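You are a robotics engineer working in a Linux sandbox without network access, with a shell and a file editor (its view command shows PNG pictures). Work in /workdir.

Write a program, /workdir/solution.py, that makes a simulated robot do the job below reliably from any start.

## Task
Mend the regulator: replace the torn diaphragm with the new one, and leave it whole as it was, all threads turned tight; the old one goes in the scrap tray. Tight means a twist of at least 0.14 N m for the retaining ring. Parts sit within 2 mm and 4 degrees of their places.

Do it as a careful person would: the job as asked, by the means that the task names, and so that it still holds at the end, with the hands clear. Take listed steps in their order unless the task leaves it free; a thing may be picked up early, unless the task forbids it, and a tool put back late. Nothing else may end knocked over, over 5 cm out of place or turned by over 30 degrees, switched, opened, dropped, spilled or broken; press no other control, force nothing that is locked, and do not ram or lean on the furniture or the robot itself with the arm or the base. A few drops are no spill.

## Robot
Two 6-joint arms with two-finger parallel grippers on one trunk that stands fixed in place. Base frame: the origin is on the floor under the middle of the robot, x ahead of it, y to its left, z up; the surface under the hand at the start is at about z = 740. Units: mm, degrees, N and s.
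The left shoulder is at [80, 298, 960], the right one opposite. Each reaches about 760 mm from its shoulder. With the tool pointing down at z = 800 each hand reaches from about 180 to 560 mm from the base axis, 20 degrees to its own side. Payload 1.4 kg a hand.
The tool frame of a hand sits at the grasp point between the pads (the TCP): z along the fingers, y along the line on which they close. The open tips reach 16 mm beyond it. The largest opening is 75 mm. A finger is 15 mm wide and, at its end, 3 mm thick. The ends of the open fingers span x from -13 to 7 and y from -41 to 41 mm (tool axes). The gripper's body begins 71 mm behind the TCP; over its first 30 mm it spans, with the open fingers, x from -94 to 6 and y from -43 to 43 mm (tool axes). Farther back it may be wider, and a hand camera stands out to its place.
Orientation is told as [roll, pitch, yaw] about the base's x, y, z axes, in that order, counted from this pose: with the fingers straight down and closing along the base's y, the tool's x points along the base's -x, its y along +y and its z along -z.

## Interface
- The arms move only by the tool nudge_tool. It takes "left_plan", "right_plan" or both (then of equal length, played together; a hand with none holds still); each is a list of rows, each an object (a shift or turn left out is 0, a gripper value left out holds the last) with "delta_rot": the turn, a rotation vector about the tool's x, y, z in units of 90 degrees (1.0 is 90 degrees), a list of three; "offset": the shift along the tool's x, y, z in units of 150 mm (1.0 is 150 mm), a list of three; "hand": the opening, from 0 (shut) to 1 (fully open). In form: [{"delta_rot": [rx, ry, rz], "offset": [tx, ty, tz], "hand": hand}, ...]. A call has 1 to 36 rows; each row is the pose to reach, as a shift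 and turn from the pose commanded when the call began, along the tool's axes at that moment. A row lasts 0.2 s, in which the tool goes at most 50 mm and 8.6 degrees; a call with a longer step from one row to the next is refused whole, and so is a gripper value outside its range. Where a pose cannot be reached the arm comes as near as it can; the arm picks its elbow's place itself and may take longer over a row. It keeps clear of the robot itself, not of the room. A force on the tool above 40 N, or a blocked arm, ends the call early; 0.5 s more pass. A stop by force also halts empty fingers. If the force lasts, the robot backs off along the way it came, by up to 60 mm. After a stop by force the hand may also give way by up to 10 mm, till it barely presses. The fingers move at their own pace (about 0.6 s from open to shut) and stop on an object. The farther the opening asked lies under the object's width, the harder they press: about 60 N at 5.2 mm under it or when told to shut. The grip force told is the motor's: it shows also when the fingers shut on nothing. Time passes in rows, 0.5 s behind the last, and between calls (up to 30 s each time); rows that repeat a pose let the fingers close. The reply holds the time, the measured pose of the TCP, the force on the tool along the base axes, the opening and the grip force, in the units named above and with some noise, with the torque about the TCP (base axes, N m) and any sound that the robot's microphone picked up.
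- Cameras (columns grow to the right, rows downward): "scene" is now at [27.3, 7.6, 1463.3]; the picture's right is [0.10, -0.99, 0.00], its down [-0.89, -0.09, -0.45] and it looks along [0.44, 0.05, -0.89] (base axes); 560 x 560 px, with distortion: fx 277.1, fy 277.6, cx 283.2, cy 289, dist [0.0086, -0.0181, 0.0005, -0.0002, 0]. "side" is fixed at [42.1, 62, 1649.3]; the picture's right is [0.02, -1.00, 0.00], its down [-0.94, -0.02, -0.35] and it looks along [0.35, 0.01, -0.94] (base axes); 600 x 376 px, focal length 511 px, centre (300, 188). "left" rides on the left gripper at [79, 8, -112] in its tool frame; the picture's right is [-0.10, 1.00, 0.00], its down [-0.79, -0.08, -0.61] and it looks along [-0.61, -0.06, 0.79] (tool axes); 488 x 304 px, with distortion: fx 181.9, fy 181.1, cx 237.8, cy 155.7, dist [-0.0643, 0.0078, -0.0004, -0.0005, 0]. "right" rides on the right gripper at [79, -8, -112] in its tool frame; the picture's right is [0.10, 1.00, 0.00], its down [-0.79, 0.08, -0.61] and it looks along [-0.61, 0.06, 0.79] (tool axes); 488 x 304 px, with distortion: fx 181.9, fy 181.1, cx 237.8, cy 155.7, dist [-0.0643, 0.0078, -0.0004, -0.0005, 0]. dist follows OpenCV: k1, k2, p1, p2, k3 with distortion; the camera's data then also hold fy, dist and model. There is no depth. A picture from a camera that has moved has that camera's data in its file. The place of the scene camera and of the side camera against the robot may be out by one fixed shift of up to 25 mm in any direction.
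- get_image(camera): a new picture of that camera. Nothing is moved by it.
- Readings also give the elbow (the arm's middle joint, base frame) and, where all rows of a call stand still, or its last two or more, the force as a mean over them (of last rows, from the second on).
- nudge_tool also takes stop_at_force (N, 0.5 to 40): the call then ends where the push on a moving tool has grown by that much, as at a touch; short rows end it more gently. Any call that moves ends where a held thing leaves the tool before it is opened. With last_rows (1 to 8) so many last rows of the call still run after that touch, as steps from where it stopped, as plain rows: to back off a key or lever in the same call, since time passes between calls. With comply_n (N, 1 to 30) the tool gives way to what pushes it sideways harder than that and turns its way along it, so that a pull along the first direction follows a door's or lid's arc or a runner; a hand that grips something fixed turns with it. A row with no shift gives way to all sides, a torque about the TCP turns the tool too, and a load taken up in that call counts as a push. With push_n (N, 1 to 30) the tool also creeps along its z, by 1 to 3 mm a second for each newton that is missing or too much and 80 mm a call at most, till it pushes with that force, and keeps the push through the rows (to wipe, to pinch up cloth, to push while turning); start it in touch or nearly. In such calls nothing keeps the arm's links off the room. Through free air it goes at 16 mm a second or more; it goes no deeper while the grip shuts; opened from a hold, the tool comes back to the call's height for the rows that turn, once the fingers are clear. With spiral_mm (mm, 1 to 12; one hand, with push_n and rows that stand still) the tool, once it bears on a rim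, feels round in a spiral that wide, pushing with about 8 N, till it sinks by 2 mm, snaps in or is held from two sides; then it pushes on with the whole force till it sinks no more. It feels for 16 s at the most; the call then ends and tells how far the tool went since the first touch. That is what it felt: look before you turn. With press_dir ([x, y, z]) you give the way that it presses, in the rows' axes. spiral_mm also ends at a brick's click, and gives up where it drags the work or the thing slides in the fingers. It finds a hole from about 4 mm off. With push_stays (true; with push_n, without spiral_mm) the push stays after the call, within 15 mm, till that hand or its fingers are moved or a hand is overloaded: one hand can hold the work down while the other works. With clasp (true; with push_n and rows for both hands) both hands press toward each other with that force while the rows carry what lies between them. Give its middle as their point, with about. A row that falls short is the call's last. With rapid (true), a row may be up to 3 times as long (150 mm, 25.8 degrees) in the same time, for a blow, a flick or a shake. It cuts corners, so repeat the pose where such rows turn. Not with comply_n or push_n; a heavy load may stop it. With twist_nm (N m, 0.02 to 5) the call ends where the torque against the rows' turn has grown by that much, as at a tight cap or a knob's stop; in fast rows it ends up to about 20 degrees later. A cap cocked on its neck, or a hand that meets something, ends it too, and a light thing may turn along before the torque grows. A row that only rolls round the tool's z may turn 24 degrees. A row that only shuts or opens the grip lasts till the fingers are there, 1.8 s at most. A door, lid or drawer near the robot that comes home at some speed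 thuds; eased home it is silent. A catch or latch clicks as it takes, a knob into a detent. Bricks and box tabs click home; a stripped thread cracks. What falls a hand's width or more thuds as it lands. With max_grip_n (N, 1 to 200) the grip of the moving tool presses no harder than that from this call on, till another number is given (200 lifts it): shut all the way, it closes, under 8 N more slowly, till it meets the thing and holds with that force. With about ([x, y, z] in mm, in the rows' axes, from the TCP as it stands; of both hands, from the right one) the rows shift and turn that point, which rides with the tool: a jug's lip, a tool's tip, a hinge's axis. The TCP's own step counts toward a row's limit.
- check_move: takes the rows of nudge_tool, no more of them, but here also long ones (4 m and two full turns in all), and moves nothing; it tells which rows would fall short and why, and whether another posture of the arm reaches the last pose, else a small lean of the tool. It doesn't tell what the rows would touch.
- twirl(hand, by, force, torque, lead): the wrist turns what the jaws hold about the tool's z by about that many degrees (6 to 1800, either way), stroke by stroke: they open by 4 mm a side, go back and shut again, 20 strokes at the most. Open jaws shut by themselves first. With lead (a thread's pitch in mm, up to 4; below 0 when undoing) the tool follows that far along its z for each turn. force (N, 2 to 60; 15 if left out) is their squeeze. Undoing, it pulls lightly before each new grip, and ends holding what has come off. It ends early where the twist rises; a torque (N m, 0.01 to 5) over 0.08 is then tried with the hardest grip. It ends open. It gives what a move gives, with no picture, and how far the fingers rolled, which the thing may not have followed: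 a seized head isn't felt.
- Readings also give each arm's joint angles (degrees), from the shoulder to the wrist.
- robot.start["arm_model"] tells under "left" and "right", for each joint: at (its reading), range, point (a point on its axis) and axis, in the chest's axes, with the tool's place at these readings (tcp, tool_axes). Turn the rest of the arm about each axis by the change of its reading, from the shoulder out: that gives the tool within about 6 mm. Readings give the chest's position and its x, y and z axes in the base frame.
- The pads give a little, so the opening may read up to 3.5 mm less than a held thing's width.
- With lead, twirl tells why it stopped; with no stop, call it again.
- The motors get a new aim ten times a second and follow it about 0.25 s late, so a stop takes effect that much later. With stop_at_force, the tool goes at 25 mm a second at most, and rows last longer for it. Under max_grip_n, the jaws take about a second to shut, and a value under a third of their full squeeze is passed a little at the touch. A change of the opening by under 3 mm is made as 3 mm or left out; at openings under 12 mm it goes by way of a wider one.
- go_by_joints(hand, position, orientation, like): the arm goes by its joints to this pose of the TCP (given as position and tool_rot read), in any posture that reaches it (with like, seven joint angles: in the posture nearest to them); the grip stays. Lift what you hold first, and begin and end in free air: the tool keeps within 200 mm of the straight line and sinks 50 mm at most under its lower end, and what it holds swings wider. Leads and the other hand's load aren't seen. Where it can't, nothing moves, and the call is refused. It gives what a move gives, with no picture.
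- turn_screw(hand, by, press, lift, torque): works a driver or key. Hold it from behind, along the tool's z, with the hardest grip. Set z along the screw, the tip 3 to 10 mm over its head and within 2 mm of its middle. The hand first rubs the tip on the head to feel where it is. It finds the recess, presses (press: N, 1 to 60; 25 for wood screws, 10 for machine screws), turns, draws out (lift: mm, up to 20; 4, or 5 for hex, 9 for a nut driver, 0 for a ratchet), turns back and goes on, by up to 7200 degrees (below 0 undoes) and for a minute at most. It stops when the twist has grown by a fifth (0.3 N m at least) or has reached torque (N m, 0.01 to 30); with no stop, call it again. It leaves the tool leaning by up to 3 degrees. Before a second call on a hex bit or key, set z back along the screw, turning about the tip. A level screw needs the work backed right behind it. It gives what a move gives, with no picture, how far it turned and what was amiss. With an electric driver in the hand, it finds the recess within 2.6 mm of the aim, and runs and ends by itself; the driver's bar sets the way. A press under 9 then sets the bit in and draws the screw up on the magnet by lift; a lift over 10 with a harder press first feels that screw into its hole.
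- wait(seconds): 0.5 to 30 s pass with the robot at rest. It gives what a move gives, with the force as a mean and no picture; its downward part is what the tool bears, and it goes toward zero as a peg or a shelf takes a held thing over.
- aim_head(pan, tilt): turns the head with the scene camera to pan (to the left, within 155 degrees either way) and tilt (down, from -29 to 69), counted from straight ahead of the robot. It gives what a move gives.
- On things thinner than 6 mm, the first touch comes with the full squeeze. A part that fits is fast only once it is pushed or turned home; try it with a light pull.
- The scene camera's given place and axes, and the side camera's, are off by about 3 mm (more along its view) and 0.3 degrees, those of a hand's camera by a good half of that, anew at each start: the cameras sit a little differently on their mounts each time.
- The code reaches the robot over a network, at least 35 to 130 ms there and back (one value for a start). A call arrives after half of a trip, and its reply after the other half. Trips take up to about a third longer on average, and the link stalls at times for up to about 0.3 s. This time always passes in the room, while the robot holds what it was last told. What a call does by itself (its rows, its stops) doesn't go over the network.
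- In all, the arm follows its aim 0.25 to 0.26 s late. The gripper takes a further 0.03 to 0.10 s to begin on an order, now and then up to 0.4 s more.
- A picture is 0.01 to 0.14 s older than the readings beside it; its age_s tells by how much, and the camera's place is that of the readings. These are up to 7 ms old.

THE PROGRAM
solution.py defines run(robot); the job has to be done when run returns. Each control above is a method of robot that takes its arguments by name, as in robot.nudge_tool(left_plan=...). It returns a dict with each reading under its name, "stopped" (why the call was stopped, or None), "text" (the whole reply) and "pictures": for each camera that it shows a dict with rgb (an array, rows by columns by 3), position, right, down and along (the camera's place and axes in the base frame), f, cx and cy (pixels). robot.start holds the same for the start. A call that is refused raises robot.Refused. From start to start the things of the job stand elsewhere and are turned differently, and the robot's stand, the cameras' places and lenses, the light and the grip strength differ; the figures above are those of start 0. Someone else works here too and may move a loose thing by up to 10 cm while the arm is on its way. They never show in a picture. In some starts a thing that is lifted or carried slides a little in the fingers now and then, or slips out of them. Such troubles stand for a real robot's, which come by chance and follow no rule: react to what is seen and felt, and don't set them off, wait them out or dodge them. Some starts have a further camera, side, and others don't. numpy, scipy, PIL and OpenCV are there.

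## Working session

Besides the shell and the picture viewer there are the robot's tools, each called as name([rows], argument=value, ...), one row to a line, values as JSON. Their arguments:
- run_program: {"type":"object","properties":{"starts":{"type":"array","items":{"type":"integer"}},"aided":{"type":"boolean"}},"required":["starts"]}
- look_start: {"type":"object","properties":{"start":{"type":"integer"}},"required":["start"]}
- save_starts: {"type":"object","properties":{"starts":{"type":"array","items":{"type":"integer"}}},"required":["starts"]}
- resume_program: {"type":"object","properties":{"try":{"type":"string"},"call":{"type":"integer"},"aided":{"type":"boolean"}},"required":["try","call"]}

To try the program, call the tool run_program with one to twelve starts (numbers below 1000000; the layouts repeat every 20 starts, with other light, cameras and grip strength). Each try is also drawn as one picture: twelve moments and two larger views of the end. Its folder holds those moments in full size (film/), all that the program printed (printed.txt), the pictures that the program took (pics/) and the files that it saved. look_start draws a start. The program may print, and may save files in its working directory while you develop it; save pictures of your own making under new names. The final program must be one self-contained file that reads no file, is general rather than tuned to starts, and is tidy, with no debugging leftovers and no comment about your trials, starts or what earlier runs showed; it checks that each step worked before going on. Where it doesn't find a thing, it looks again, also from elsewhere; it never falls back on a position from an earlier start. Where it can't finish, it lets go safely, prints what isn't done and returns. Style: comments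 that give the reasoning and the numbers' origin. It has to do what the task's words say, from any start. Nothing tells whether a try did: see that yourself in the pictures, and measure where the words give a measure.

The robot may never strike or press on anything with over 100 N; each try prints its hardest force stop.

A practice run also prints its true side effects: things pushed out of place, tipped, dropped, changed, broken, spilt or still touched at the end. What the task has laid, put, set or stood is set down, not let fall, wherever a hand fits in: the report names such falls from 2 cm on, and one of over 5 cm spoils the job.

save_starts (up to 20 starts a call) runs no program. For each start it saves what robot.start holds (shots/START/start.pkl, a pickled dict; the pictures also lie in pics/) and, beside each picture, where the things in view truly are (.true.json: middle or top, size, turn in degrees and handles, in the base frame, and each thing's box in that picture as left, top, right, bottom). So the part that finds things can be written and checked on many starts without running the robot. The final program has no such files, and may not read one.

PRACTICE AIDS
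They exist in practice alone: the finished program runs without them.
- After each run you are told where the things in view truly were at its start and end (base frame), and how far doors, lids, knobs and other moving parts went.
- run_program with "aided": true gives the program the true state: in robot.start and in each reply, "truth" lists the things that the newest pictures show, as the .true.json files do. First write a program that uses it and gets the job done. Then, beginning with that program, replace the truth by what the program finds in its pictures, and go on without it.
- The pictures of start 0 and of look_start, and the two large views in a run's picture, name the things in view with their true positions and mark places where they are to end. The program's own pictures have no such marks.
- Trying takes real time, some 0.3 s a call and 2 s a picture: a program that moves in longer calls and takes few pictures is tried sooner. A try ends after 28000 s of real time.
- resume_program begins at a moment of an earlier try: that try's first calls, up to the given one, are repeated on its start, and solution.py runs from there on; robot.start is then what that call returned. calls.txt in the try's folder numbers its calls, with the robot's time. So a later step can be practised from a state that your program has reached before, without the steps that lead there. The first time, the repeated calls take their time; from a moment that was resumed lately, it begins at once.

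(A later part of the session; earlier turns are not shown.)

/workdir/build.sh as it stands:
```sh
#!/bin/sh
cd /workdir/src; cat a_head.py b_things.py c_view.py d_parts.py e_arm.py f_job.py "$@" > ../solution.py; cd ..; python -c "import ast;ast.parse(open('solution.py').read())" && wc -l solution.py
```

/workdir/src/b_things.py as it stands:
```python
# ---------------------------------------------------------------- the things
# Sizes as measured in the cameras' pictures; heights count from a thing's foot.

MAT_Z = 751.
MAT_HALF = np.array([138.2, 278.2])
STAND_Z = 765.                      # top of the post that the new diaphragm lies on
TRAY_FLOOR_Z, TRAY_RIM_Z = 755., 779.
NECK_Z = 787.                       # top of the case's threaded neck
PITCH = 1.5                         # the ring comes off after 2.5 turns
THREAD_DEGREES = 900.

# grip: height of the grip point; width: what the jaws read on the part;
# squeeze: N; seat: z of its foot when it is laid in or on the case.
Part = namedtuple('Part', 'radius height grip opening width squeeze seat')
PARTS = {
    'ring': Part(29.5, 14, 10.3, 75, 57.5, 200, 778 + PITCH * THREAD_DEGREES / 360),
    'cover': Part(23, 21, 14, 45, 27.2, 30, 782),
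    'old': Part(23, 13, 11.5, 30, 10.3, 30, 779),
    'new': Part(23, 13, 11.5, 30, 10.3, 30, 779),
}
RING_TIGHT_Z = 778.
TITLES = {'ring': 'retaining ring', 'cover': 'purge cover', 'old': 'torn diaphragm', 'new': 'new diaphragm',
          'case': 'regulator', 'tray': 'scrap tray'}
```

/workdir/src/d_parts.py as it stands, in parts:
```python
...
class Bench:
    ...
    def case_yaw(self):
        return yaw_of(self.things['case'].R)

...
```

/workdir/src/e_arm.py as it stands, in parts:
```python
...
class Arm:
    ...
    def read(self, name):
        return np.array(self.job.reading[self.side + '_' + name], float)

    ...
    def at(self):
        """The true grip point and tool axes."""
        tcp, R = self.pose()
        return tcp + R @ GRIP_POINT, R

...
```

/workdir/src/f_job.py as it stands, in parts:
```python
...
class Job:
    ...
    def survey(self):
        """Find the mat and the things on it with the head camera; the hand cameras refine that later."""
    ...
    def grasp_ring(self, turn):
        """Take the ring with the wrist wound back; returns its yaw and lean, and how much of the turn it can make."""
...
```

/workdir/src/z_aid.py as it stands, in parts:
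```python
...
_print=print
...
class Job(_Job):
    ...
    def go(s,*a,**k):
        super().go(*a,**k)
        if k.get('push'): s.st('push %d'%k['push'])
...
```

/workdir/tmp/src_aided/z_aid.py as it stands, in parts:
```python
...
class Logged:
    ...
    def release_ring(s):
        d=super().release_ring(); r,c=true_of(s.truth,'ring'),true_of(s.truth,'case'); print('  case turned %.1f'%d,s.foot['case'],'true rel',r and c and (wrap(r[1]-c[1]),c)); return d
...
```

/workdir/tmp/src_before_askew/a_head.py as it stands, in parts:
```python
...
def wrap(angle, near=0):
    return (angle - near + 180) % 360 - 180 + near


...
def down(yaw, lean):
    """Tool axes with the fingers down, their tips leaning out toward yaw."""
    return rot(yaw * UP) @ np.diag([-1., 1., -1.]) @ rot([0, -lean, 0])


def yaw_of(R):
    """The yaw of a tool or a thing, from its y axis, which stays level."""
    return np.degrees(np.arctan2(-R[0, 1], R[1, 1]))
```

run_program(starts=[21,26], aided=true)

```text
start 21: the program ran to its end; ended at 458 s after 407 calls; force stops 0; side effects: ss ring is still touched; picture: runs/025_start21/film.png
truly, at the start (base frame, mm): new diaphragm middle [375.0, 155.0, 771.0], turned 90.0 degrees; purge cover middle [430.0, 20.0, 792.0], turned -90.0 degrees; retaining ring middle [430.0, 20.0, 785.0], turned -90.0 degrees; scrap top [460.0, -175.0, 755.0], turned -90.0 degrees; scrap tray middle [460.0, -175.0, 765.0], turned -90.0 degrees; regulator case middle [413.0, 18.0, 769.0], turned -90.0 degrees; regulator job board middle [405.0, 20.0, 752.0], turned -90.0 degrees; regulator leaflet middle [690.0, -54.0, 873.0], turned -87.0 degrees; blue hose middle [552.0, -405.0, 744.0]
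truly, at the end (base frame, mm): new diaphragm middle [451.0, 15.0, 785.0], turned -62.0 degrees; purge cover middle [450.0, 14.0, 792.0], turned 141.0 degrees; retaining ring middle [450.0, 14.0, 789.0], turned 75.0 degrees; torn diaphragm middle [462.0, -180.0, 761.0], turned -103.0 degrees; scrap top [460.0, -175.0, 755.0], turned -90.0 degrees; regulator case middle [457.0, 30.0, 769.0], turned 147.0 degrees; regulator job board middle [405.0, 20.0, 752.0], turned -90.0 degrees; scrap tray middle [460.0, -175.0, 765.0], turned -90.0 degrees; regulator leaflet middle [690.0, -54.0, 873.0], turned -87.0 degrees; blue hose middle [552.0, -405.0, 744.0]; red hose middle [552.0, -523.0, 744.0]; blue hose plug middle [658.0, -373.0, 747.0], turned -90.0 degrees; blue hose plug middle [658.0, -437.0, 747.0], turned -90.0 degrees; red hose plug middle [658.0, -491.0, 747.0], turned -90.0 degrees
Trouble: stopped in row 1 (left hand): the arm was blocked; the commanded pose is now the measured one.
Trouble: stopped in row 1 (left hand): the arm was blocked; the commanded pose is now the measured one.
Trouble: stopped in row 6 (left hand): the arm was blocked; the commanded pose is now the measured one.
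Traceback (most recent call last):
  File "solution.py", line 1327, in run
    try: _run(robot)
         ~~~~^^^^^^^
  File "solution.py", line 1240, in run
    if not job.attempt(step, 7):
           ~~~~~~~~~~~^^^^^^^^^
  File "solution.py", line 1315, in attempt
    note('STEP',s.reading['time_s'],[t for t,_ in s.steps()][min(8,len([o for o in OUT if o.startswith('STEP')]))]); s.step=OUT[-1]; return super().attempt(step,tries)
                                                                                                                                            ~~~~~~~~~~~~~~~^^^^^^^^^^^^
  File "solution.py", line 1229, in attempt
    step()
    ~~~~^^
  File "solution.py", line 1356, in <lambda>
    return st[:6]+[('t',lambda: s.trials('ring',12))]+st[6:]
                                ~~~~~~~~^^^^^^^^^^^
  File "solution.py", line 1353, in trials
    if not s.attempt(s.take_ring_off if name=='ring' else lambda: s.carry(name,'mat'),3): raise SystemError
                                                                                          ^^^^^^^^^^^^^^^^^
SystemError

start 26: the program ran to its end; ended at 1044 s after 861 calls; force stops 0; side effects: ss case was pushed out of place; picture: runs/025_start26/film.png
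truly, at the start (base frame, mm): new diaphragm middle [325.0, 105.0, 771.0], turned 90.0 degrees; purge cover middle [380.0, -30.0, 792.0], turned -90.0 degrees; retaining ring middle [380.0, -30.0, 785.0], turned -90.0 degrees; scrap top [410.0, -225.0, 755.0], turned -90.0 degrees; scrap tray middle [410.0, -225.0, 765.0], turned -90.0 degrees; regulator case middle [363.0, -32.0, 769.0], turned -90.0 degrees; regulator job board middle [355.0, -30.0, 752.0], turned -90.0 degrees; regulator leaflet middle [641.0, -131.0, 873.0], turned -86.0 degrees; blue hose middle [502.0, -455.0, 744.0]; blue hose plug middle [607.0, -423.0, 747.0], turned -90.0 degrees; blue hose plug middle [607.0, -487.0, 747.0], turned -90.0 degrees
truly, at the end (base frame, mm): new diaphragm middle [379.0, -204.0, 785.0], turned 166.0 degrees; purge cover middle [379.0, -204.0, 792.0], turned 28.0 degrees; retaining ring middle [379.0, -204.0, 789.0], turned -46.0 degrees; torn diaphragm middle [470.0, -252.0, 761.0], turned -129.0 degrees; scrap top [469.0, -248.0, 755.0], turned -115.0 degrees; regulator case middle [385.0, -220.0, 769.0], turned 13.0 degrees; scrap tray middle [469.0, -248.0, 765.0], turned -115.0 degrees; regulator job board middle [355.0, -30.0, 752.0], turned -90.0 degrees; regulator leaflet middle [641.0, -131.0, 873.0], turned -86.0 degrees; blue hose middle [502.0, -455.0, 744.0]; blue hose plug middle [607.0, -423.0, 747.0], turned -90.0 degrees; blue hose plug middle [607.0, -487.0, 747.0], turned -90.0 degrees; red hose middle [502.0, -573.0, 744.0]; red hose plug middle [607.0, -541.0, 747.0], turned -90.0 degrees
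Trouble: the retaining ring does not come loose.
Trouble: the retaining ring is still on its thread.
Trouble: the retaining ring does not come loose.
Traceback (most recent call last):
  File "solution.py", line 1327, in run
    try: _run(robot)
         ~~~~^^^^^^^
  File "solution.py", line 1240, in run
    if not job.attempt(step, 7):
           ~~~~~~~~~~~^^^^^^^^^
  File "solution.py", line 1315, in attempt
    note('STEP',s.reading['time_s'],[t for t,_ in s.steps()][min(8,len([o for o in OUT if o.startswith('STEP')]))]); s.step=OUT[-1]; return super().attempt(step,tries)
                                                                                                                                            ~~~~~~~~~~~~~~~^^^^^^^^^^^^
  File "solution.py", line 1229, in attempt
    step()
    ~~~~^^
  File "solution.py", line 1356, in <lambda>
    return st[:6]+[('t',lambda: s.trials('ring',12))]+st[6:]
                                ~~~~~~~~^^^^^^^^^^^
  File "solution.py", line 1353, in trials
    if not s.attempt(s.take_ring_off if name=='ring' else lambda: s.carry(name,'mat'),3): raise SystemError
                                                                                          ^^^^^^^^^^^^^^^^^
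SystemError
```

```bash
cd /workdir; grep -nE "SLIDE|TRIAL|>>|TRI |!!|STROKE" runs/025_start21/notes.txt | cut -c1-200; echo; grep -nE "SLIDE|TRIAL|>>|TRI |!!|STROKE" runs/025_start26/notes.txt | cut -c1-200
```

```text
11:  STROKE (60, 27.0) {} (False, np.float64(0.03331719902254625)) undone 58 true rel 60.0
17:  STROKE (np.float64(931.9709441767127), 10.0) {} (False, np.float64(0.03700846004300415)) undone 227 true rel -126.0
23:  STROKE (np.float64(762.8354275287099), 10.0) {} (False, np.float64(0.04266313978701773)) undone 395 true rel 48.0
29:  STROKE (np.float64(594.5396460311131), 10.0) {} (False, np.float64(0.017092366701818906)) undone 568 true rel -137.0
35:  STROKE (np.float64(422.02270023093024), 10.0) {} (False, np.float64(0.02848032513047319)) undone 739 true rel 37.0
41:  STROKE (np.float64(251.46290668594247), 10.0) {} (False, np.float64(0.017067851468861254)) undone 911 true rel -146.0
47:  STROKE (np.float64(78.69385892540697), 10.0) {} (False, np.float64(0.03192044500278429)) undone 987 true rel -69.0
87:SLIDE new inj None total False high 0.5
103:SLIDE cover inj None total False high -0.8
123:SLIDE ring inj [ 1.9  0.2 -1. ] total [ 1.7  0.1 -1.8] high -0.1
127:TRIAL ring ok True true (array([ 0.3,  1.1, 31. ]), 0) #58
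134:  STROKE (90.0, 27.0) {} (False, np.float64(0.8778421515445787)) undone 911 true rel -72.0
140:  STROKE (np.float64(79.21533530984198), 32.0) {} (False, np.float64(1.0507324249577548)) undone 907 true rel -72.0
146:  STROKE (np.float64(83.10211001298626), 36.0) {} (False, np.float64(0.9928673050734289)) undone 907 true rel -72.0
151:   !! 364.4 stops so far: 1 ; stopped in row 1 (left hand): the arm was blocked; the commanded pose is now the measured one
152:>> Trouble: stopped in row 1 (left hand): the arm was blocked; the commanded pose is now the measured one.
153:   !! 365.1 stops so far: 1
154:   !! 365.9 stops so far: 1
155:   !! 366.9 stops so far: 1
156:   !! 368.6 stops so far: 1
157:   !! 370.2 stops so far: 1
159:   !! 371.7 stops so far: 1
161:   !! 373.7 stops so far: 1
162:   !! 374.5 stops so far: 1
163:   !! 375.3 stops so far: 1
164:   !! 376.2 stops so far: 1
165:   !! 377.0 stops so far: 1
166:   !! 378.5 stops so far: 1
168:   !! 380.1 stops so far: 1
170:   !! 382.2 stops so far: 1
172:   !! 383.8 stops so far: 1
173:   !! 384.6 stops so far: 1
174:   !! 385.6 stops so far: 1
175:   !! 386.8 stops so far: 1
177:  STROKE (np.float64(82.5273951530952), 27.0) {} (False, np.float64(0.8905407693720031)) undone 916 true rel -72.0
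178:   !! 389.1 stops so far: 1
180:   !! 391.2 stops so far: 1
181:   !! 392.7 stops so far: 1
183:   !! 394.5 stops so far: 1
185:   !! 396.4 stops so far: 1
187:   !! 398.2 stops so far: 1
188:   !! 399.0 stops so far: 1
189:   !! 400.0 stops so far: 1
190:   !! 401.1 stops so far: 1
192:  STROKE (np.float64(73.73910015406807), 32.0) {} (False, np.float64(0.8704074047645646)) undone 926 true rel -72.0
193:   !! 403.7 stops so far: 1
195:   !! 405.7 stops so far: 1
196:   !! 406.5 stops so far: 1
197:   !! 407.5 stops so far: 1
198:   !! 408.2 stops so far: 1
199:   !! 409.0 stops so far: 1
200:   !! 409.8 stops so far: 1
201:   !! 410.6 stops so far: 1
202:   !! 412.0 stops so far: 1
204:   !! 413.8 stops so far: 1
206:   !! 414.5 stops so far: 2 ; stopped in row 1 (left hand): the arm was blocked; the commanded pose is now the measured one
207:>> Trouble: stopped in row 1 (left hand): the arm was blocked; the commanded pose is now the measured one.
208:   !! 415.3 stops so far: 2
209:   !! 416.1 stops so far: 2
210:   !! 417.0 stops so far: 2
211:   !! 418.6 stops so far: 2
212:   !! 419.4 stops so far: 2
214:   !! 421.3 stops so far: 2
215:   !! 422.0 stops so far: 2
216:   !! 422.8 stops so far: 2
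217:   !! 423.6 stops so far: 2
218:   !! 424.4 stops so far: 2
219:   !! 425.1 stops so far: 2
220:   !! 425.9 stops so far: 2
221:   !! 427.4 stops so far: 2
223:   !! 428.9 stops so far: 2
225:   !! 430.7 stops so far: 2
227:   !! 432.3 stops so far: 2
228:   !! 433.1 stops so far: 2
229:   !! 434.0 stops so far: 2
230:   !! 435.2 stops so far: 2
232:  STROKE (np.float64(64.43364484902554), 27.0) {} (False, np.float64(1.035986805731052)) undone 923 true rel -72.0
233:   !! 437.7 stops so far: 2
235:   !! 439.8 stops so far: 2
236:   !! 441.3 stops so far: 2
238:   !! 443.1 stops so far: 2
240:   !! 445.0 stops so far: 2
242:   !! 446.8 stops so far: 2
243:   !! 447.6 stops so far: 2
244:   !! 448.6 stops so far: 2
245:   !! 449.7 stops so far: 2
247:  STROKE (np.float64(66.67416466724364), 32.0) {} (False, np.float64(0.9672861350226092)) undone 925 true rel -72.0
248:   !! 451.9 stops so far: 2
250:   !! 453.9 stops so far: 2
251:   !! 455.4 stops so far: 2
253:   !! 457.5 stops so far: 3 ; stopped in row 6 (left hand): the arm was blocked; the commanded pose is now the measured one
254:>> Trouble: stopped in row 6 (left hand): the arm was blocked; the commanded pose is now the measured one.

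11:  STROKE (60, 27.0) {} (False, np.float64(0.008291525487787764)) undone 60 true rel 59.0
17:  STROKE (np.float64(930.1974657152758), 10.0) {} (False, np.float64(0.05392304082795545)) undone 226 true rel -128.0
23:  STROKE (np.float64(763.5204576286901), 10.0) {} (False, np.float64(0.048286795064366256)) undone 394 true rel 46.0
29:  STROKE (np.float64(595.9888947827918), 10.0) {} (False, np.float64(0.03983529819077146)) undone 563 true rel -140.0
35:  STROKE (np.float64(427.2653451189494), 10.0) {} (False, np.float64(0.042558359901794435)) undone 731 true rel 34.0
41:  STROKE (np.float64(258.5367494374751), 10.0) {} (False, np.float64(0.039928248611531617)) undone 900 true rel -150.0
47:  STROKE (np.float64(90.22227300991801), 10.0) {} (False, np.float64(0.03898374156967577)) undone 986 true rel -60.0
85:SLIDE new inj None total False high 0.6
101:SLIDE cover inj None total False high -0.1
118:SLIDE ring inj [ 2.4 -2.3 -0. ] total [ 3.8 -2.  -0.7] high 0.3
122:TRIAL ring ok True true (array([ 0.1, -0.3, 31. ]), 0) #54
129:  STROKE (90.0, 27.0) {} (False, np.float64(0.9813001337912829)) undone 902 true rel -59.0
135:  STROKE (np.float64(88.36116552054636), 32.0) {} (False, np.float64(0.9897641203696916)) undone 903 true rel -59.0
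141:  STROKE (np.float64(87.48211792660936), 36.0) {} (False, np.float64(0.9033413269654689)) undone 911 true rel -60.0
147:  STROKE (np.float64(79.24301981221151), 36.0) {} (False, np.float64(0.957949578389651)) undone 914 true rel -60.0
153:  STROKE (np.float64(75.99469519329284), 36.0) {} (False, np.float64(1.0190202818786676)) undone 913 true rel -59.0
159:  STROKE (np.float64(77.39458994148185), 36.0) {} (False, np.float64(0.9304379117918365)) undone 918 true rel -60.0
165:  STROKE (np.float64(72.19857947243622), 36.0) {} (False, np.float64(0.910815420342093)) undone 924 true rel -60.0
171:  STROKE (np.float64(65.98083141745701), 36.0) {} (False, np.float64(0.9379162966255977)) undone 928 true rel -59.0
177:  STROKE (np.float64(62.04233459842635), 36.0) {} (False, np.float64(1.0848031528864719)) undone 923 true rel -59.0
183:  STROKE (np.float64(67.04545592075362), 36.0) {} (False, np.float64(0.9671904996537514)) undone 925 true rel -59.0
189:  STROKE (np.float64(64.92530092297955), 36.0) {} (False, np.float64(0.8721374767249738)) undone 933 true rel -59.0
195:  STROKE (np.float64(56.93515291941378), 36.0) {} (False, np.float64(1.0388519923277613)) undone 931 true rel -60.0
201:  STROKE (np.float64(59.02949512256009), 36.0) {} (False, np.float64(0.9634515567102341)) undone 933 true rel -60.0
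207:  STROKE (np.float64(56.96204279927599), 36.0) {} (False, np.float64(0.8785338272753787)) undone 940 true rel -60.0
213:  STROKE (np.float64(50.325558113349075), 36.0) {} (False, np.float64(0.92716073670989)) undone 943 true rel -59.0
219:  STROKE (np.float64(46.8295653603426), 36.0) {} (False, np.float64(0.8539229136446378)) undone 950 true rel -60.0
225:  STROKE (np.float64(40.32906140055093), 36.0) {} (False, np.float64(1.068179561512957)) undone 947 true rel -59.0
231:  STROKE (np.float64(42.882173778637934), 36.0) {} (False, np.float64(1.0502827595307729)) undone 945 true rel -60.0
237:  STROKE (np.float64(44.91688039518044), 36.0) {} (False, np.float64(1.0093992902122875)) undone 945 true rel -60.0
243:  STROKE (np.float64(45.31728634260617), 36.0) {} (False, np.float64(0.9838883052056292)) undone 945 true rel -60.0
244:>> Trouble: the retaining ring does not come loose.
250:  STROKE (np.float64(44.62951398289488), 27.0) {} (False, np.float64(0.9448630570640176)) undone 948 true rel -59.0
256:  STROKE (np.float64(42.29533687548167), 32.0) {} (False, np.float64(0.9033284495760251)) undone 952 true rel -60.0
263:>> Trouble: the retaining ring is still on its thread.
271:  STROKE (180.0, 27.0) {} (False, np.float64(1.030543295281615)) undone 805 true rel -59.0
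277:  STROKE (np.float64(185.34966829979226), 32.0) {} (False, np.float64(0.94113022446911)) undone 815 true rel -59.0
283:  STROKE (np.float64(175.1223819487136), 36.0) {} (False, np.float64(1.040987512490024)) undone 808 true rel -59.0
289:  STROKE (np.float64(182.22933175904598), 36.0) {} (False, np.float64(0.9254375771814678)) undone 821 true rel -60.0
295:  STROKE (np.float64(169.1770062489985), 36.0) {} (False, np.float64(1.0269901825716587)) undone 816 true rel -59.0
301:  STROKE (np.float64(173.71045415592266), 36.0) {} (False, np.float64(0.9854335998401297)) undone 819 true rel -59.0
307:  STROKE (np.float64(171.1901714827311), 36.0) {} (False, np.float64(0.913443784229684)) undone 833 true rel -60.0
313:  STROKE (np.float64(156.5026628740727), 36.0) {} (False, np.float64(0.9704187052435077)) undone 838 true rel -60.0
319:  STROKE (np.float64(151.93020957170108), 36.0) {} (False, np.float64(1.0025823714545616)) undone 838 true rel -59.0
325:  STROKE (np.float64(152.3152797100248), 36.0) {} (False, np.float64(1.0068434698546533)) undone 837 true rel -60.0
331:  STROKE (np.float64(153.34161992972338), 36.0) {} (False, np.float64(0.929158155001151)) undone 847 true rel -59.0
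337:  STROKE (np.float64(142.62947241343113), 36.0) {} (False, np.float64(0.8346476160405767)) undone 871 true rel -60.0
343:  STROKE (np.float64(119.25244367431901), 36.0) {} (False, np.float64(0.9919007893251054)) undone 872 true rel -59.0
349:  STROKE (np.float64(118.31342917041218), 36.0) {} (False, np.float64(1.016899292243733)) undone 870 true rel -60.0
355:  STROKE (np.float64(120.26609729967936), 36.0) {} (False, np.float64(0.932066771049427)) undone 878 true rel -60.0
361:  STROKE (np.float64(112.24880131116402), 36.0) {} (False, np.float64(0.9664688683962148)) undone 881 true rel -60.0
367:  STROKE (np.float64(108.57118678448057), 36.0) {} (False, np.float64(1.0275822435758744)) undone 879 true rel -60.0
373:  STROKE (np.float64(111.48353121889602), 36.0) {} (False, np.float64(1.0848832628929879)) undone 869 true rel -60.0
379:  STROKE (np.float64(120.71606836272008), 36.0) {} (False, np.float64(0.9935039745398075)) undone 870 true rel -60.0
385:  STROKE (np.float64(119.94125614579934), 36.0) {} (False, np.float64(0.9681397472620251)) undone 874 true rel -59.0
386:>> Trouble: the retaining ring does not come loose.
```

```bash
cd /workdir; tail -60 runs/025_start21/notes.txt | cut -c1-200
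```

```text
   !! 405.7 stops so far: 1
   !! 406.5 stops so far: 1
   !! 407.5 stops so far: 1
   !! 408.2 stops so far: 1
   !! 409.0 stops so far: 1
   !! 409.8 stops so far: 1
   !! 410.6 stops so far: 1
   !! 412.0 stops so far: 1
  grasp ring   t412 left [458.5  18.1 794.6] aim [0.1 0.1 2.6] yaw -68 F [ 0.9 -0.2  1.1] Tz 0.03 w 57.1 56.0
   !! 413.8 stops so far: 1
  push 36      t414 left [452.5  21.2 780.8] aim [ -6.    3.  -13.8] yaw -68 F [ 1.  -0.9 31.4] Tz 0.01 w 57.1 55.7
   !! 414.5 stops so far: 2 ; stopped in row 1 (left hand): the arm was blocked; the commanded pose is now the measured one
>> Trouble: stopped in row 1 (left hand): the arm was blocked; the commanded pose is now the measured one.
   !! 415.3 stops so far: 2
   !! 416.1 stops so far: 2
   !! 417.0 stops so far: 2
   !! 418.6 stops so far: 2
   !! 419.4 stops so far: 2
   #72 see case OK 0.78 [459.9  17.8 751. ] 103 err [ 0.6 -1.3  0. ] tilt 0 yawerr -4 edges 134
   !! 421.3 stops so far: 2
   !! 422.0 stops so far: 2
   !! 422.8 stops so far: 2
   !! 423.6 stops so far: 2
   !! 424.4 stops so far: 2
   !! 425.1 stops so far: 2
   !! 425.9 stops so far: 2
   !! 427.4 stops so far: 2
  grasp ring   t427 left [458.9  18.3 792.6] aim [-1.   0.5  0.6] yaw -68 F [-0.9  0.5 -0.5] Tz 0.01 w 57.1 56.3
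   !! 428.9 stops so far: 2
  push 27      t429 left [455.6  20.3 786.6] aim [-3.3  2.  -6. ] yaw -68 F [ 0.6 -0.2 25.5] Tz 0.01 w 57.1 55.9
   !! 430.7 stops so far: 2
  push 27      t431 left [462.9  16.9 786.3] aim [ 3.9 -1.4 -6.3] yaw -6 F [-0.7  1.1 25.3] Tz -0.46 w 57.1 55.4
   !! 432.3 stops so far: 2
   !! 433.1 stops so far: 2
   !! 434.0 stops so far: 2
   !! 435.2 stops so far: 2
   #73 see case OK 0.75 [464.4  16.3 751. ] 167 err [ 0.3 -1.1  0. ] tilt 0 yawerr -3 edges 78
  STROKE (np.float64(64.43364484902554), 27.0) {} (False, np.float64(1.035986805731052)) undone 923 true rel -72.0
   !! 437.7 stops so far: 2
   #74 see case OK 0.87 [464.9  16.  751. ] 177 err [ 0.8 -1.3  0. ] tilt 0 yawerr 7 edges 136
   !! 439.8 stops so far: 2
   !! 441.3 stops so far: 2
  grasp ring   t441 left [464.2  16.3 791.5] aim [-0.7  0.3 -0.5] yaw -69 F [ 0.5  0.1 -0.4] Tz 0.01 w 57.1 56.2
   !! 443.1 stops so far: 2
  push 32      t443 left [458.3  18.9 779.5] aim [ -5.9   2.6 -12.1] yaw -69 F [-0.5  1.1 29.7] Tz 0.01 w 57.1 56.3
   !! 445.0 stops so far: 2
  push 32      t445 left [460.9  16.2 778.7] aim [ -3.3  -0.1 -12.8] yaw -4 F [ 0.2  1.  28.9] Tz -0.47 w 57.1 55.6
   !! 446.8 stops so far: 2
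   !! 447.6 stops so far: 2
   !! 448.6 stops so far: 2
   !! 449.7 stops so far: 2
   #75 see case OK 0.83 [466.9  12.5 751. ] -121 err [ 1.4 -0.5  0. ] tilt 0 yawerr 2 edges 82
  STROKE (np.float64(66.67416466724364), 32.0) {} (False, np.float64(0.9672861350226092)) undone 925 true rel -72.0
   !! 451.9 stops so far: 2
   #76 see case OK 0.93 [466.9  12.5 751. ] -122 err [ 1.4 -0.5  0. ] tilt 0 yawerr 1 edges 137
   !! 453.9 stops so far: 2
   !! 455.4 stops so far: 2
  grasp ring   t455 left [466.4  12.3 792.4] aim [-0.5 -0.3  0.4] yaw -68 F [ 0.7 -0.5  0.8] Tz -0.02 w 57.5 55.9
   !! 457.5 stops so far: 3 ; stopped in row 6 (left hand): the arm was blocked; the commanded pose is now the measured one
>> Trouble: stopped in row 6 (left hand): the arm was blocked; the commanded pose is now the measured one.
```

```bash
cd /workdir; grep -E "push (27|32|36)|grasp ring" runs/025_start21/notes.txt | cut -c1-200 | head -40; echo;  grep -E "push (27|32|36)|grasp ring" runs/025_start26/notes.txt | cut -c1-200 | head -40
```

```text
  grasp ring   t23 left [445.5  16.  787.8] aim [ 0.3 -0.8 -0.5] yaw -66 F [0.3 0.  1.1] Tz -0.03 w 57.8 55.9
  push 27      t25 left [442.3  18.6 781.8] aim [-3.2  2.6 -6. ] yaw -66 F [-0.8  1.1 26.9] Tz -0.02 w 57.8 56.3
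  push 27      t27 left [443.2  19.8 781.6] aim [-2.3  3.8 -6.2] yaw -6 F [ 1.7 -0.1 27.1] Tz -0.03 w 57.8 55.8
  grasp ring   t42 left [445.2  15.9 788.6] aim [-0.2 -0.4  0.1] yaw -124 F [ 0.4  0.4 -0.2] Tz -0.01 w 57.8 55.9
  grasp ring   t58 left [445.3  16.3 788.2] aim [-0.1  0.  -1.1] yaw -124 F [-0.2 -0.7  0.1] Tz 0.00 w 57.8 56.0
  grasp ring   t75 left [445.8  17.  789.6] aim [ 0.2 -0.3 -0.3] yaw -124 F [1.1 0.6 1.8] Tz 0.01 w 57.8 55.9
  grasp ring   t94 left [444.9  17.  791. ] aim [-0.   0.2  0.4] yaw -124 F [-1.3 -0.5  0. ] Tz -0.01 w 57.8 56.2
  grasp ring   t111 left [442.9  17.  792.2] aim [-0.5 -0.1  0.8] yaw -125 F [ 0.2 -0.5  0.4] Tz 0.01 w 57.5 56.0
  grasp ring   t126 left [444.   15.3 792.2] aim [ 0.1 -0.7  0.1] yaw -75 F [-0.6  0.9  0.6] Tz 0.01 w 57.5 56.1
  grasp ring   t143 left [444.1  17.3 795.7] aim [1.4 0.3 3.7] yaw -37 F [-0.6  0.7 -0.3] Tz 0.02 w 57.8 55.6
  grasp ring   t288 left [470.2 126.1 761. ] aim [-0.4  1.  -0.3] yaw -23 F [-0.7  0.   1.2] Tz -0.04 w 57.8 56.1
  grasp ring   t314 left [444.1  20.1 793. ] aim [0.2 0.  1. ] yaw -81 F [-0.2 -0.9  1.7] Tz 0.00 w 57.8 55.9
  push 27      t316 left [440.7  21.8 787.3] aim [-3.4  1.8 -5.7] yaw -81 F [-0.1 -0.5 25.7] Tz 0.01 w 57.8 55.9
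  push 27      t318 left [438.7  23.  781.5] aim [ -5.4   3.  -11.4] yaw 7 F [-0.8  1.7 22.6] Tz -0.33 w 57.5 53.6
  grasp ring   t328 left [438.6  21.4 791.2] aim [-0.3  0.4 -0.8] yaw -76 F [ 0.1 -1.3  2.4] Tz 0.02 w 57.5 55.5
  push 32      t330 left [433.5  24.9 779.7] aim [ -5.1   3.4 -11.5] yaw -77 F [ 1.2  0.9 31.1] Tz -0.04 w 57.5 55.4
  push 32      t332 left [432.9  21.8 778.7] aim [ -5.7   0.3 -12.5] yaw 1 F [-0.9  1.1 28.2] Tz -0.32 w 57.5 55.3
  grasp ring   t344 left [436.4  18.2 791. ] aim [-0.2  0.2 -1. ] yaw -78 F [ 0.8  1.2 -0.2] Tz 0.02 w 57.8 56.5
  push 36      t345 left [429.5  21.4 771.8] aim [ -7.    3.2 -19.2] yaw -79 F [ 0.4  0.4 31.1] Tz 0.00 w 58.1 55.9
  push 36      t348 left [435.5  26.6 770.9] aim [ -1.    8.3 -20.1] yaw 2 F [-0.3  1.2 29.2] Tz -0.41 w 58.1 56.0
  grasp ring   t360 left [441.6  23.2 792.7] aim [-0.6  0.9  0.6] yaw -77 F [-0.3 -0.1 -0.8] Tz 0.01 w 57.1 55.6
  push 36      t362 left [435.   25.7 780.4] aim [ -6.5   2.5 -12.3] yaw -77 F [ 0.7 -1.5 30.4] Tz 0.03 w 57.1 55.9
  push 36      t364 left [439.6  25.1 776.8] aim [ -2.    1.9 -15.9] yaw 2 F [ 1.1  0.6 30.6] Tz -0.38 w 57.1 55.8
  grasp ring   t378 left [448.2  20.7 793.2] aim [0.  0.7 1.2] yaw -77 F [ 0.   0.2 -0.6] Tz 0.00 w 57.8 55.8
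  push 27      t380 left [444.9  22.6 787.9] aim [-3.3  1.9 -5.3] yaw -77 F [-1.   0.3 25.5] Tz 0.02 w 57.8 56.0
  push 27      t382 left [453.5  21.7 782.6] aim [  5.4   1.  -10.5] yaw 3 F [-1.1  1.9 23. ] Tz -0.29 w 57.1 52.1
  grasp ring   t393 left [454.1  19.8 789.9] aim [-1.3  0.1 -2.1] yaw -72 F [ 0.5 -0.4  0.8] Tz 0.02 w 57.8 55.3
  push 32      t394 left [448.   22.  778.3] aim [ -6.1   2.2 -11.6] yaw -72 F [ 1.1 -1.2 30.1] Tz 0.01 w 58.1 56.1
  push 32      t396 left [453.2  21.9 774.5] aim [ -0.9   2.1 -15.5] yaw -1 F [ 2.8  0.4 26.2] Tz -0.36 w 57.5 52.7
  grasp ring   t412 left [458.5  18.1 794.6] aim [0.1 0.1 2.6] yaw -68 F [ 0.9 -0.2  1.1] Tz 0.03 w 57.1 56.0
  push 36      t414 left [452.5  21.2 780.8] aim [ -6.    3.  -13.8] yaw -68 F [ 1.  -0.9 31.4] Tz 0.01 w 57.1 55.7
  grasp ring   t427 left [458.9  18.3 792.6] aim [-1.   0.5  0.6] yaw -68 F [-0.9  0.5 -0.5] Tz 0.01 w 57.1 56.3
  push 27      t429 left [455.6  20.3 786.6] aim [-3.3  2.  -6. ] yaw -68 F [ 0.6 -0.2 25.5] Tz 0.01 w 57.1 55.9
  push 27      t431 left [462.9  16.9 786.3] aim [ 3.9 -1.4 -6.3] yaw -6 F [-0.7  1.1 25.3] Tz -0.46 w 57.1 55.4
  grasp ring   t441 left [464.2  16.3 791.5] aim [-0.7  0.3 -0.5] yaw -69 F [ 0.5  0.1 -0.4] Tz 0.01 w 57.1 56.2
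  push 32      t443 left [458.3  18.9 779.5] aim [ -5.9   2.6 -12.1] yaw -69 F [-0.5  1.1 29.7] Tz 0.01 w 57.1 56.3
  push 32      t445 left [460.9  16.2 778.7] aim [ -3.3  -0.1 -12.8] yaw -4 F [ 0.2  1.  28.9] Tz -0.47 w 57.1 55.6
  grasp ring   t455 left [466.4  12.3 792.4] aim [-0.5 -0.3  0.4] yaw -68 F [ 0.7 -0.5  0.8] Tz -0.02 w 57.5 55.9

  grasp ring   t22 right [390.5 -25.2 788.7] aim [ 0.4 -0.1  0.4] yaw 10 F [0.7 0.  1.4] Tz -0.04 w 57.1 54.8
  push 27      t23 right [386.8 -25.  782.3] aim [-3.7  0.1 -6.4] yaw 10 F [-1.2 -0.6 23.5] Tz 0.01 w 57.1 54.7
  push 27      t25 right [386.5 -23.3 782.4] aim [-4.   1.9 -6.2] yaw 70 F [-2.6  0.8 23.8] Tz -0.08 w 57.1 54.8
  grasp ring   t37 right [390.9 -26.3 787.4] aim [-0.5 -0.6 -1.1] yaw -48 F [ 0.1 -0.4  1. ] Tz 0.00 w 57.7 54.6
  grasp ring   t55 right [391.5 -25.9 789. ] aim [ 0.3  0.3 -0.2] yaw -48 F [1.5 0.4 0.6] Tz -0.02 w 57.4 55.1
  grasp ring   t72 right [391.4 -28.5 789.7] aim [ 0.8 -1.5 -0.2] yaw -49 F [0.  0.2 0.9] Tz 0.04 w 57.1 55.2
  grasp ring   t92 right [390.8 -29.4 790.6] aim [ 0.1 -1.1 -0.1] yaw -49 F [0.3 0.9 0.8] Tz 0.02 w 57.4 54.9
  grasp ring   t112 right [390.5 -27.4 792.8] aim [-0.4  0.7  1.5] yaw -48 F [-1.1 -0.2  0.3] Tz 0.00 w 57.7 55.0
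  grasp ring   t127 right [392.8 -28.7 791.9] aim [ 0.4  0.4 -0.1] yaw -6 F [0.6 0.8 1.8] Tz 0.01 w 58.0 55.2
  grasp ring   t141 right [392.  -27.5 792. ] aim [ 0.4  0.8 -0.1] yaw 39 F [0.1 0.3 1.6] Tz -0.01 w 57.7 55.3
  grasp ring   t287 right [ 325.  -132.9  762.1] aim [1.9 0.9 0.8] yaw 32 F [ 0.4  0.1 -0.3] Tz -0.01 w 57.7 55.2
  grasp ring   t315 right [394.6 -28.7 791.8] aim [-0.5  0.  -0.3] yaw -7 F [ 1.   0.4 -0.8] Tz 0.02 w 57.7 55.1
  push 27      t317 right [390.8 -28.2 785. ] aim [-3.8  0.5 -6.8] yaw -6 F [-0.5  0.5 22.8] Tz 0.02 w 57.7 54.8
  push 27      t319 right [382.  -43.9 782.8] aim [-12.6 -15.1  -9. ] yaw 81 F [-0.6 -0.1 25.4] Tz -0.33 w 57.7 55.5
  grasp ring   t330 right [387.4 -46.9 791.9] aim [-0.2  0.3 -0.1] yaw -7 F [ 0.1 -0.2  0.4] Tz -0.02 w 57.7 54.7
  push 32      t332 right [380.9 -48.3 781.8] aim [ -6.5  -1.4 -10. ] yaw -6 F [-0.7  0.4 27.6] Tz -0.03 w 57.7 55.3
  push 32      t334 right [374.5 -59.1 780.1] aim [-12.9 -12.2 -11.8] yaw 79 F [ 0.3  0.8 27.6] Tz -0.41 w 58.0 55.1
  grasp ring   t350 right [380.8 -62.8 790.7] aim [-0.8 -0.5 -1.3] yaw -7 F [-0.1  0.4  0.8] Tz -0.02 w 58.0 55.0
  push 36      t352 right [373.3 -64.3 776.8] aim [ -7.5  -1.6 -13.9] yaw -7 F [ 0.1  1.6 28.3] Tz 0.02 w 58.0 54.9
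  push 36      t354 right [374.  -65.  770.6] aim [ -6.8  -2.2 -20.1] yaw 78 F [-1.4  0.9 27.5] Tz -0.33 w 57.4 51.3
  grasp ring   t367 right [384.5 -66.4 791.3] aim [ 0.7 -0.4 -0.7] yaw -4 F [0.6 1.  0. ] Tz 0.02 w 57.7 54.9
  push 36      t368 right [376.7 -67.9 778.3] aim [ -7.8  -1.5 -13. ] yaw -4 F [-1.1  0.1 30.2] Tz -0.07 w 57.7 54.6
  push 36      t370 right [368.1 -79.7 772.9] aim [-16.4 -13.2 -18.4] yaw 73 F [-1.7  1.5 30.5] Tz -0.34 w 58.0 55.5
  grasp ring   t381 right [375.5 -80.6 791.3] aim [-0.3  0.4 -0.7] yaw -4 F [-0.2  0.9  0.5] Tz 0.01 w 57.4 55.0
  push 36      t383 right [367.3 -81.2 778.9] aim [ -8.3  -0.6 -12.4] yaw -4 F [-0.9  1.4 31.1] Tz -0.01 w 57.4 54.0
  push 36      t385 right [369.6 -82.3 778. ] aim [ -5.9  -1.7 -13.3] yaw 70 F [-1.   1.1 30.2] Tz -0.43 w 57.4 54.8
  grasp ring   t399 right [379.1 -82.2 792.5] aim [-0.2  0.3  0.5] yaw -5 F [-0.6 -1.  -0.2] Tz 0.02 w 57.7 54.4
  push 36      t401 right [371.8 -83.9 780.1] aim [ -7.3  -1.7 -12.5] yaw -4 F [-0.2  0.4 30.2] Tz 0.04 w 57.7 54.4
  push 36      t403 right [372.8 -84.4 776.9] aim [ -6.3  -2.2 -15.6] yaw 70 F [-1.5  1.3 30.1] Tz -0.35 w 57.1 51.8
  grasp ring   t415 right [381.7 -86.1 792.3] aim [ 0.  -0.1  0.2] yaw -3 F [ 0.3 -1.2  0.7] Tz 0.00 w 57.7 55.2
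  push 36      t417 right [373.3 -87.4 780.3] aim [ -8.3  -1.4 -11.9] yaw -2 F [ 1.3  1.4 27.6] Tz 0.09 w 57.7 54.9
  push 36      t419 right [374.4 -88.3 776.1] aim [ -7.3  -2.2 -16.2] yaw 67 F [-2.2  0.  26.3] Tz -0.31 w 57.4 52.3
  grasp ring   t433 right [384.9 -89.3 792.5] aim [0.  0.3 0.5] yaw -0 F [-0.8  0.9  0.5] Tz -0.02 w 57.1 55.4
  push 36      t434 right [377.5 -90.4 780.6] aim [ -7.4  -1.2 -12. ] yaw 0 F [ 0.3  2.2 32.2] Tz 0.05 w 57.1 54.6
  push 36      t436 right [380.1 -88.6 779.3] aim [ -4.8   0.6 -13.2] yaw 63 F [-0.1  0.9 28.1] Tz -0.34 w 57.1 54.9
  grasp ring   t447 right [389.5 -89.6 791.3] aim [-0.4  0.1 -0.7] yaw 2 F [-0.8 -0.9 -0.2] Tz 0.01 w 57.7 54.9
  push 36      t449 right [381.8 -90.9 777.1] aim [ -7.7  -1.2 -14.2] yaw 1 F [ 1.2  1.1 28.3] Tz -0.16 w 57.4 54.2
  push 36      t451 right [382.1 -92.8 777.1] aim [ -7.4  -3.2 -14.2] yaw 61 F [ 0.6  1.2 28.7] Tz -0.44 w 57.4 53.8
  grasp ring   t462 right [391.3 -93.4 791.7] aim [ 0.2  0.4 -0.3] yaw -2 F [0.5 0.8 1.5] Tz 0.00 w 57.7 55.0
  push 36      t464 right [384.  -94.6 779.4] aim [ -7.4  -1.2 -12.3] yaw -2 F [-1.1  0.7 30.3] Tz -0.06 w 57.7 54.6
```

```bash
cd /workdir; grep -H "STROKE (60" runs/*/notes.txt | cut -c1-150; cat > src/z_break.py <<'E'


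def run(robot):
    j=Job(robot); j.survey(); b=j.bench
    start,lean,turn=j.grasp_ring(60); arm=j.arm; (point,R),cy=arm.at(),b.case_yaw(); j.go(point,down(start,lean),push=27); T=[]
    for a in range(3,43,3):
        j.go(point,down(start+a,lean),push=27,hold=2); T.append(-arm.read('wrist_torque')[2])
    F=arm.read('force')[2]; dz=arm.at()[0][2]-point[2]; turned=wrap(yaw_of(arm.at()[1])-yaw_of(R)); j.release_ring()
    _print('F %.0f dz %.1f g %.0f'%(F,dz,arm.read('grasp_force')),'T',np.round(np.array(T)*100).astype(int),'turned %.0f dragged %.0f'%(turned,wrap(b.case_yaw()-cy)))
E
./build.sh z_aid.py z_break.py
```

```text
runs/021_start25/notes.txt:  STROKE (60, 27.0) {} (False, np.float64(0.0332321821635137)) undone 58 true rel 60.0
runs/021_start28/notes.txt:  STROKE (60, 27.0) {} (False, np.float64(0.03350617766597651)) undone 58 true rel 58.0
runs/022_start23/notes.txt:  STROKE (60, 27.0) {} (False, np.float64(0.03351953026895875)) undone 58 true rel 58.0
runs/022_start30/notes.txt:  STROKE (60, 27.0) {} (False, np.float64(0.04194991110755813)) undone 57 true rel 59.0
runs/024_start27/notes.txt:  STROKE (60, 27.0) {} (False, np.float64(0.05032707902698902)) undone 57 true rel 59.0
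runs/024_start32/notes.txt:  STROKE (60, 27.0) {} (False, np.float64(0.03344977536703125)) undone 58 true rel 59.0
runs/025_start21/notes.txt:  STROKE (60, 27.0) {} (False, np.float64(0.03331719902254625)) undone 58 true rel 60.0
runs/025_start26/notes.txt:  STROKE (60, 27.0) {} (False, np.float64(0.008291525487787764)) undone 60 true rel 59.0
1338 solution.py
```

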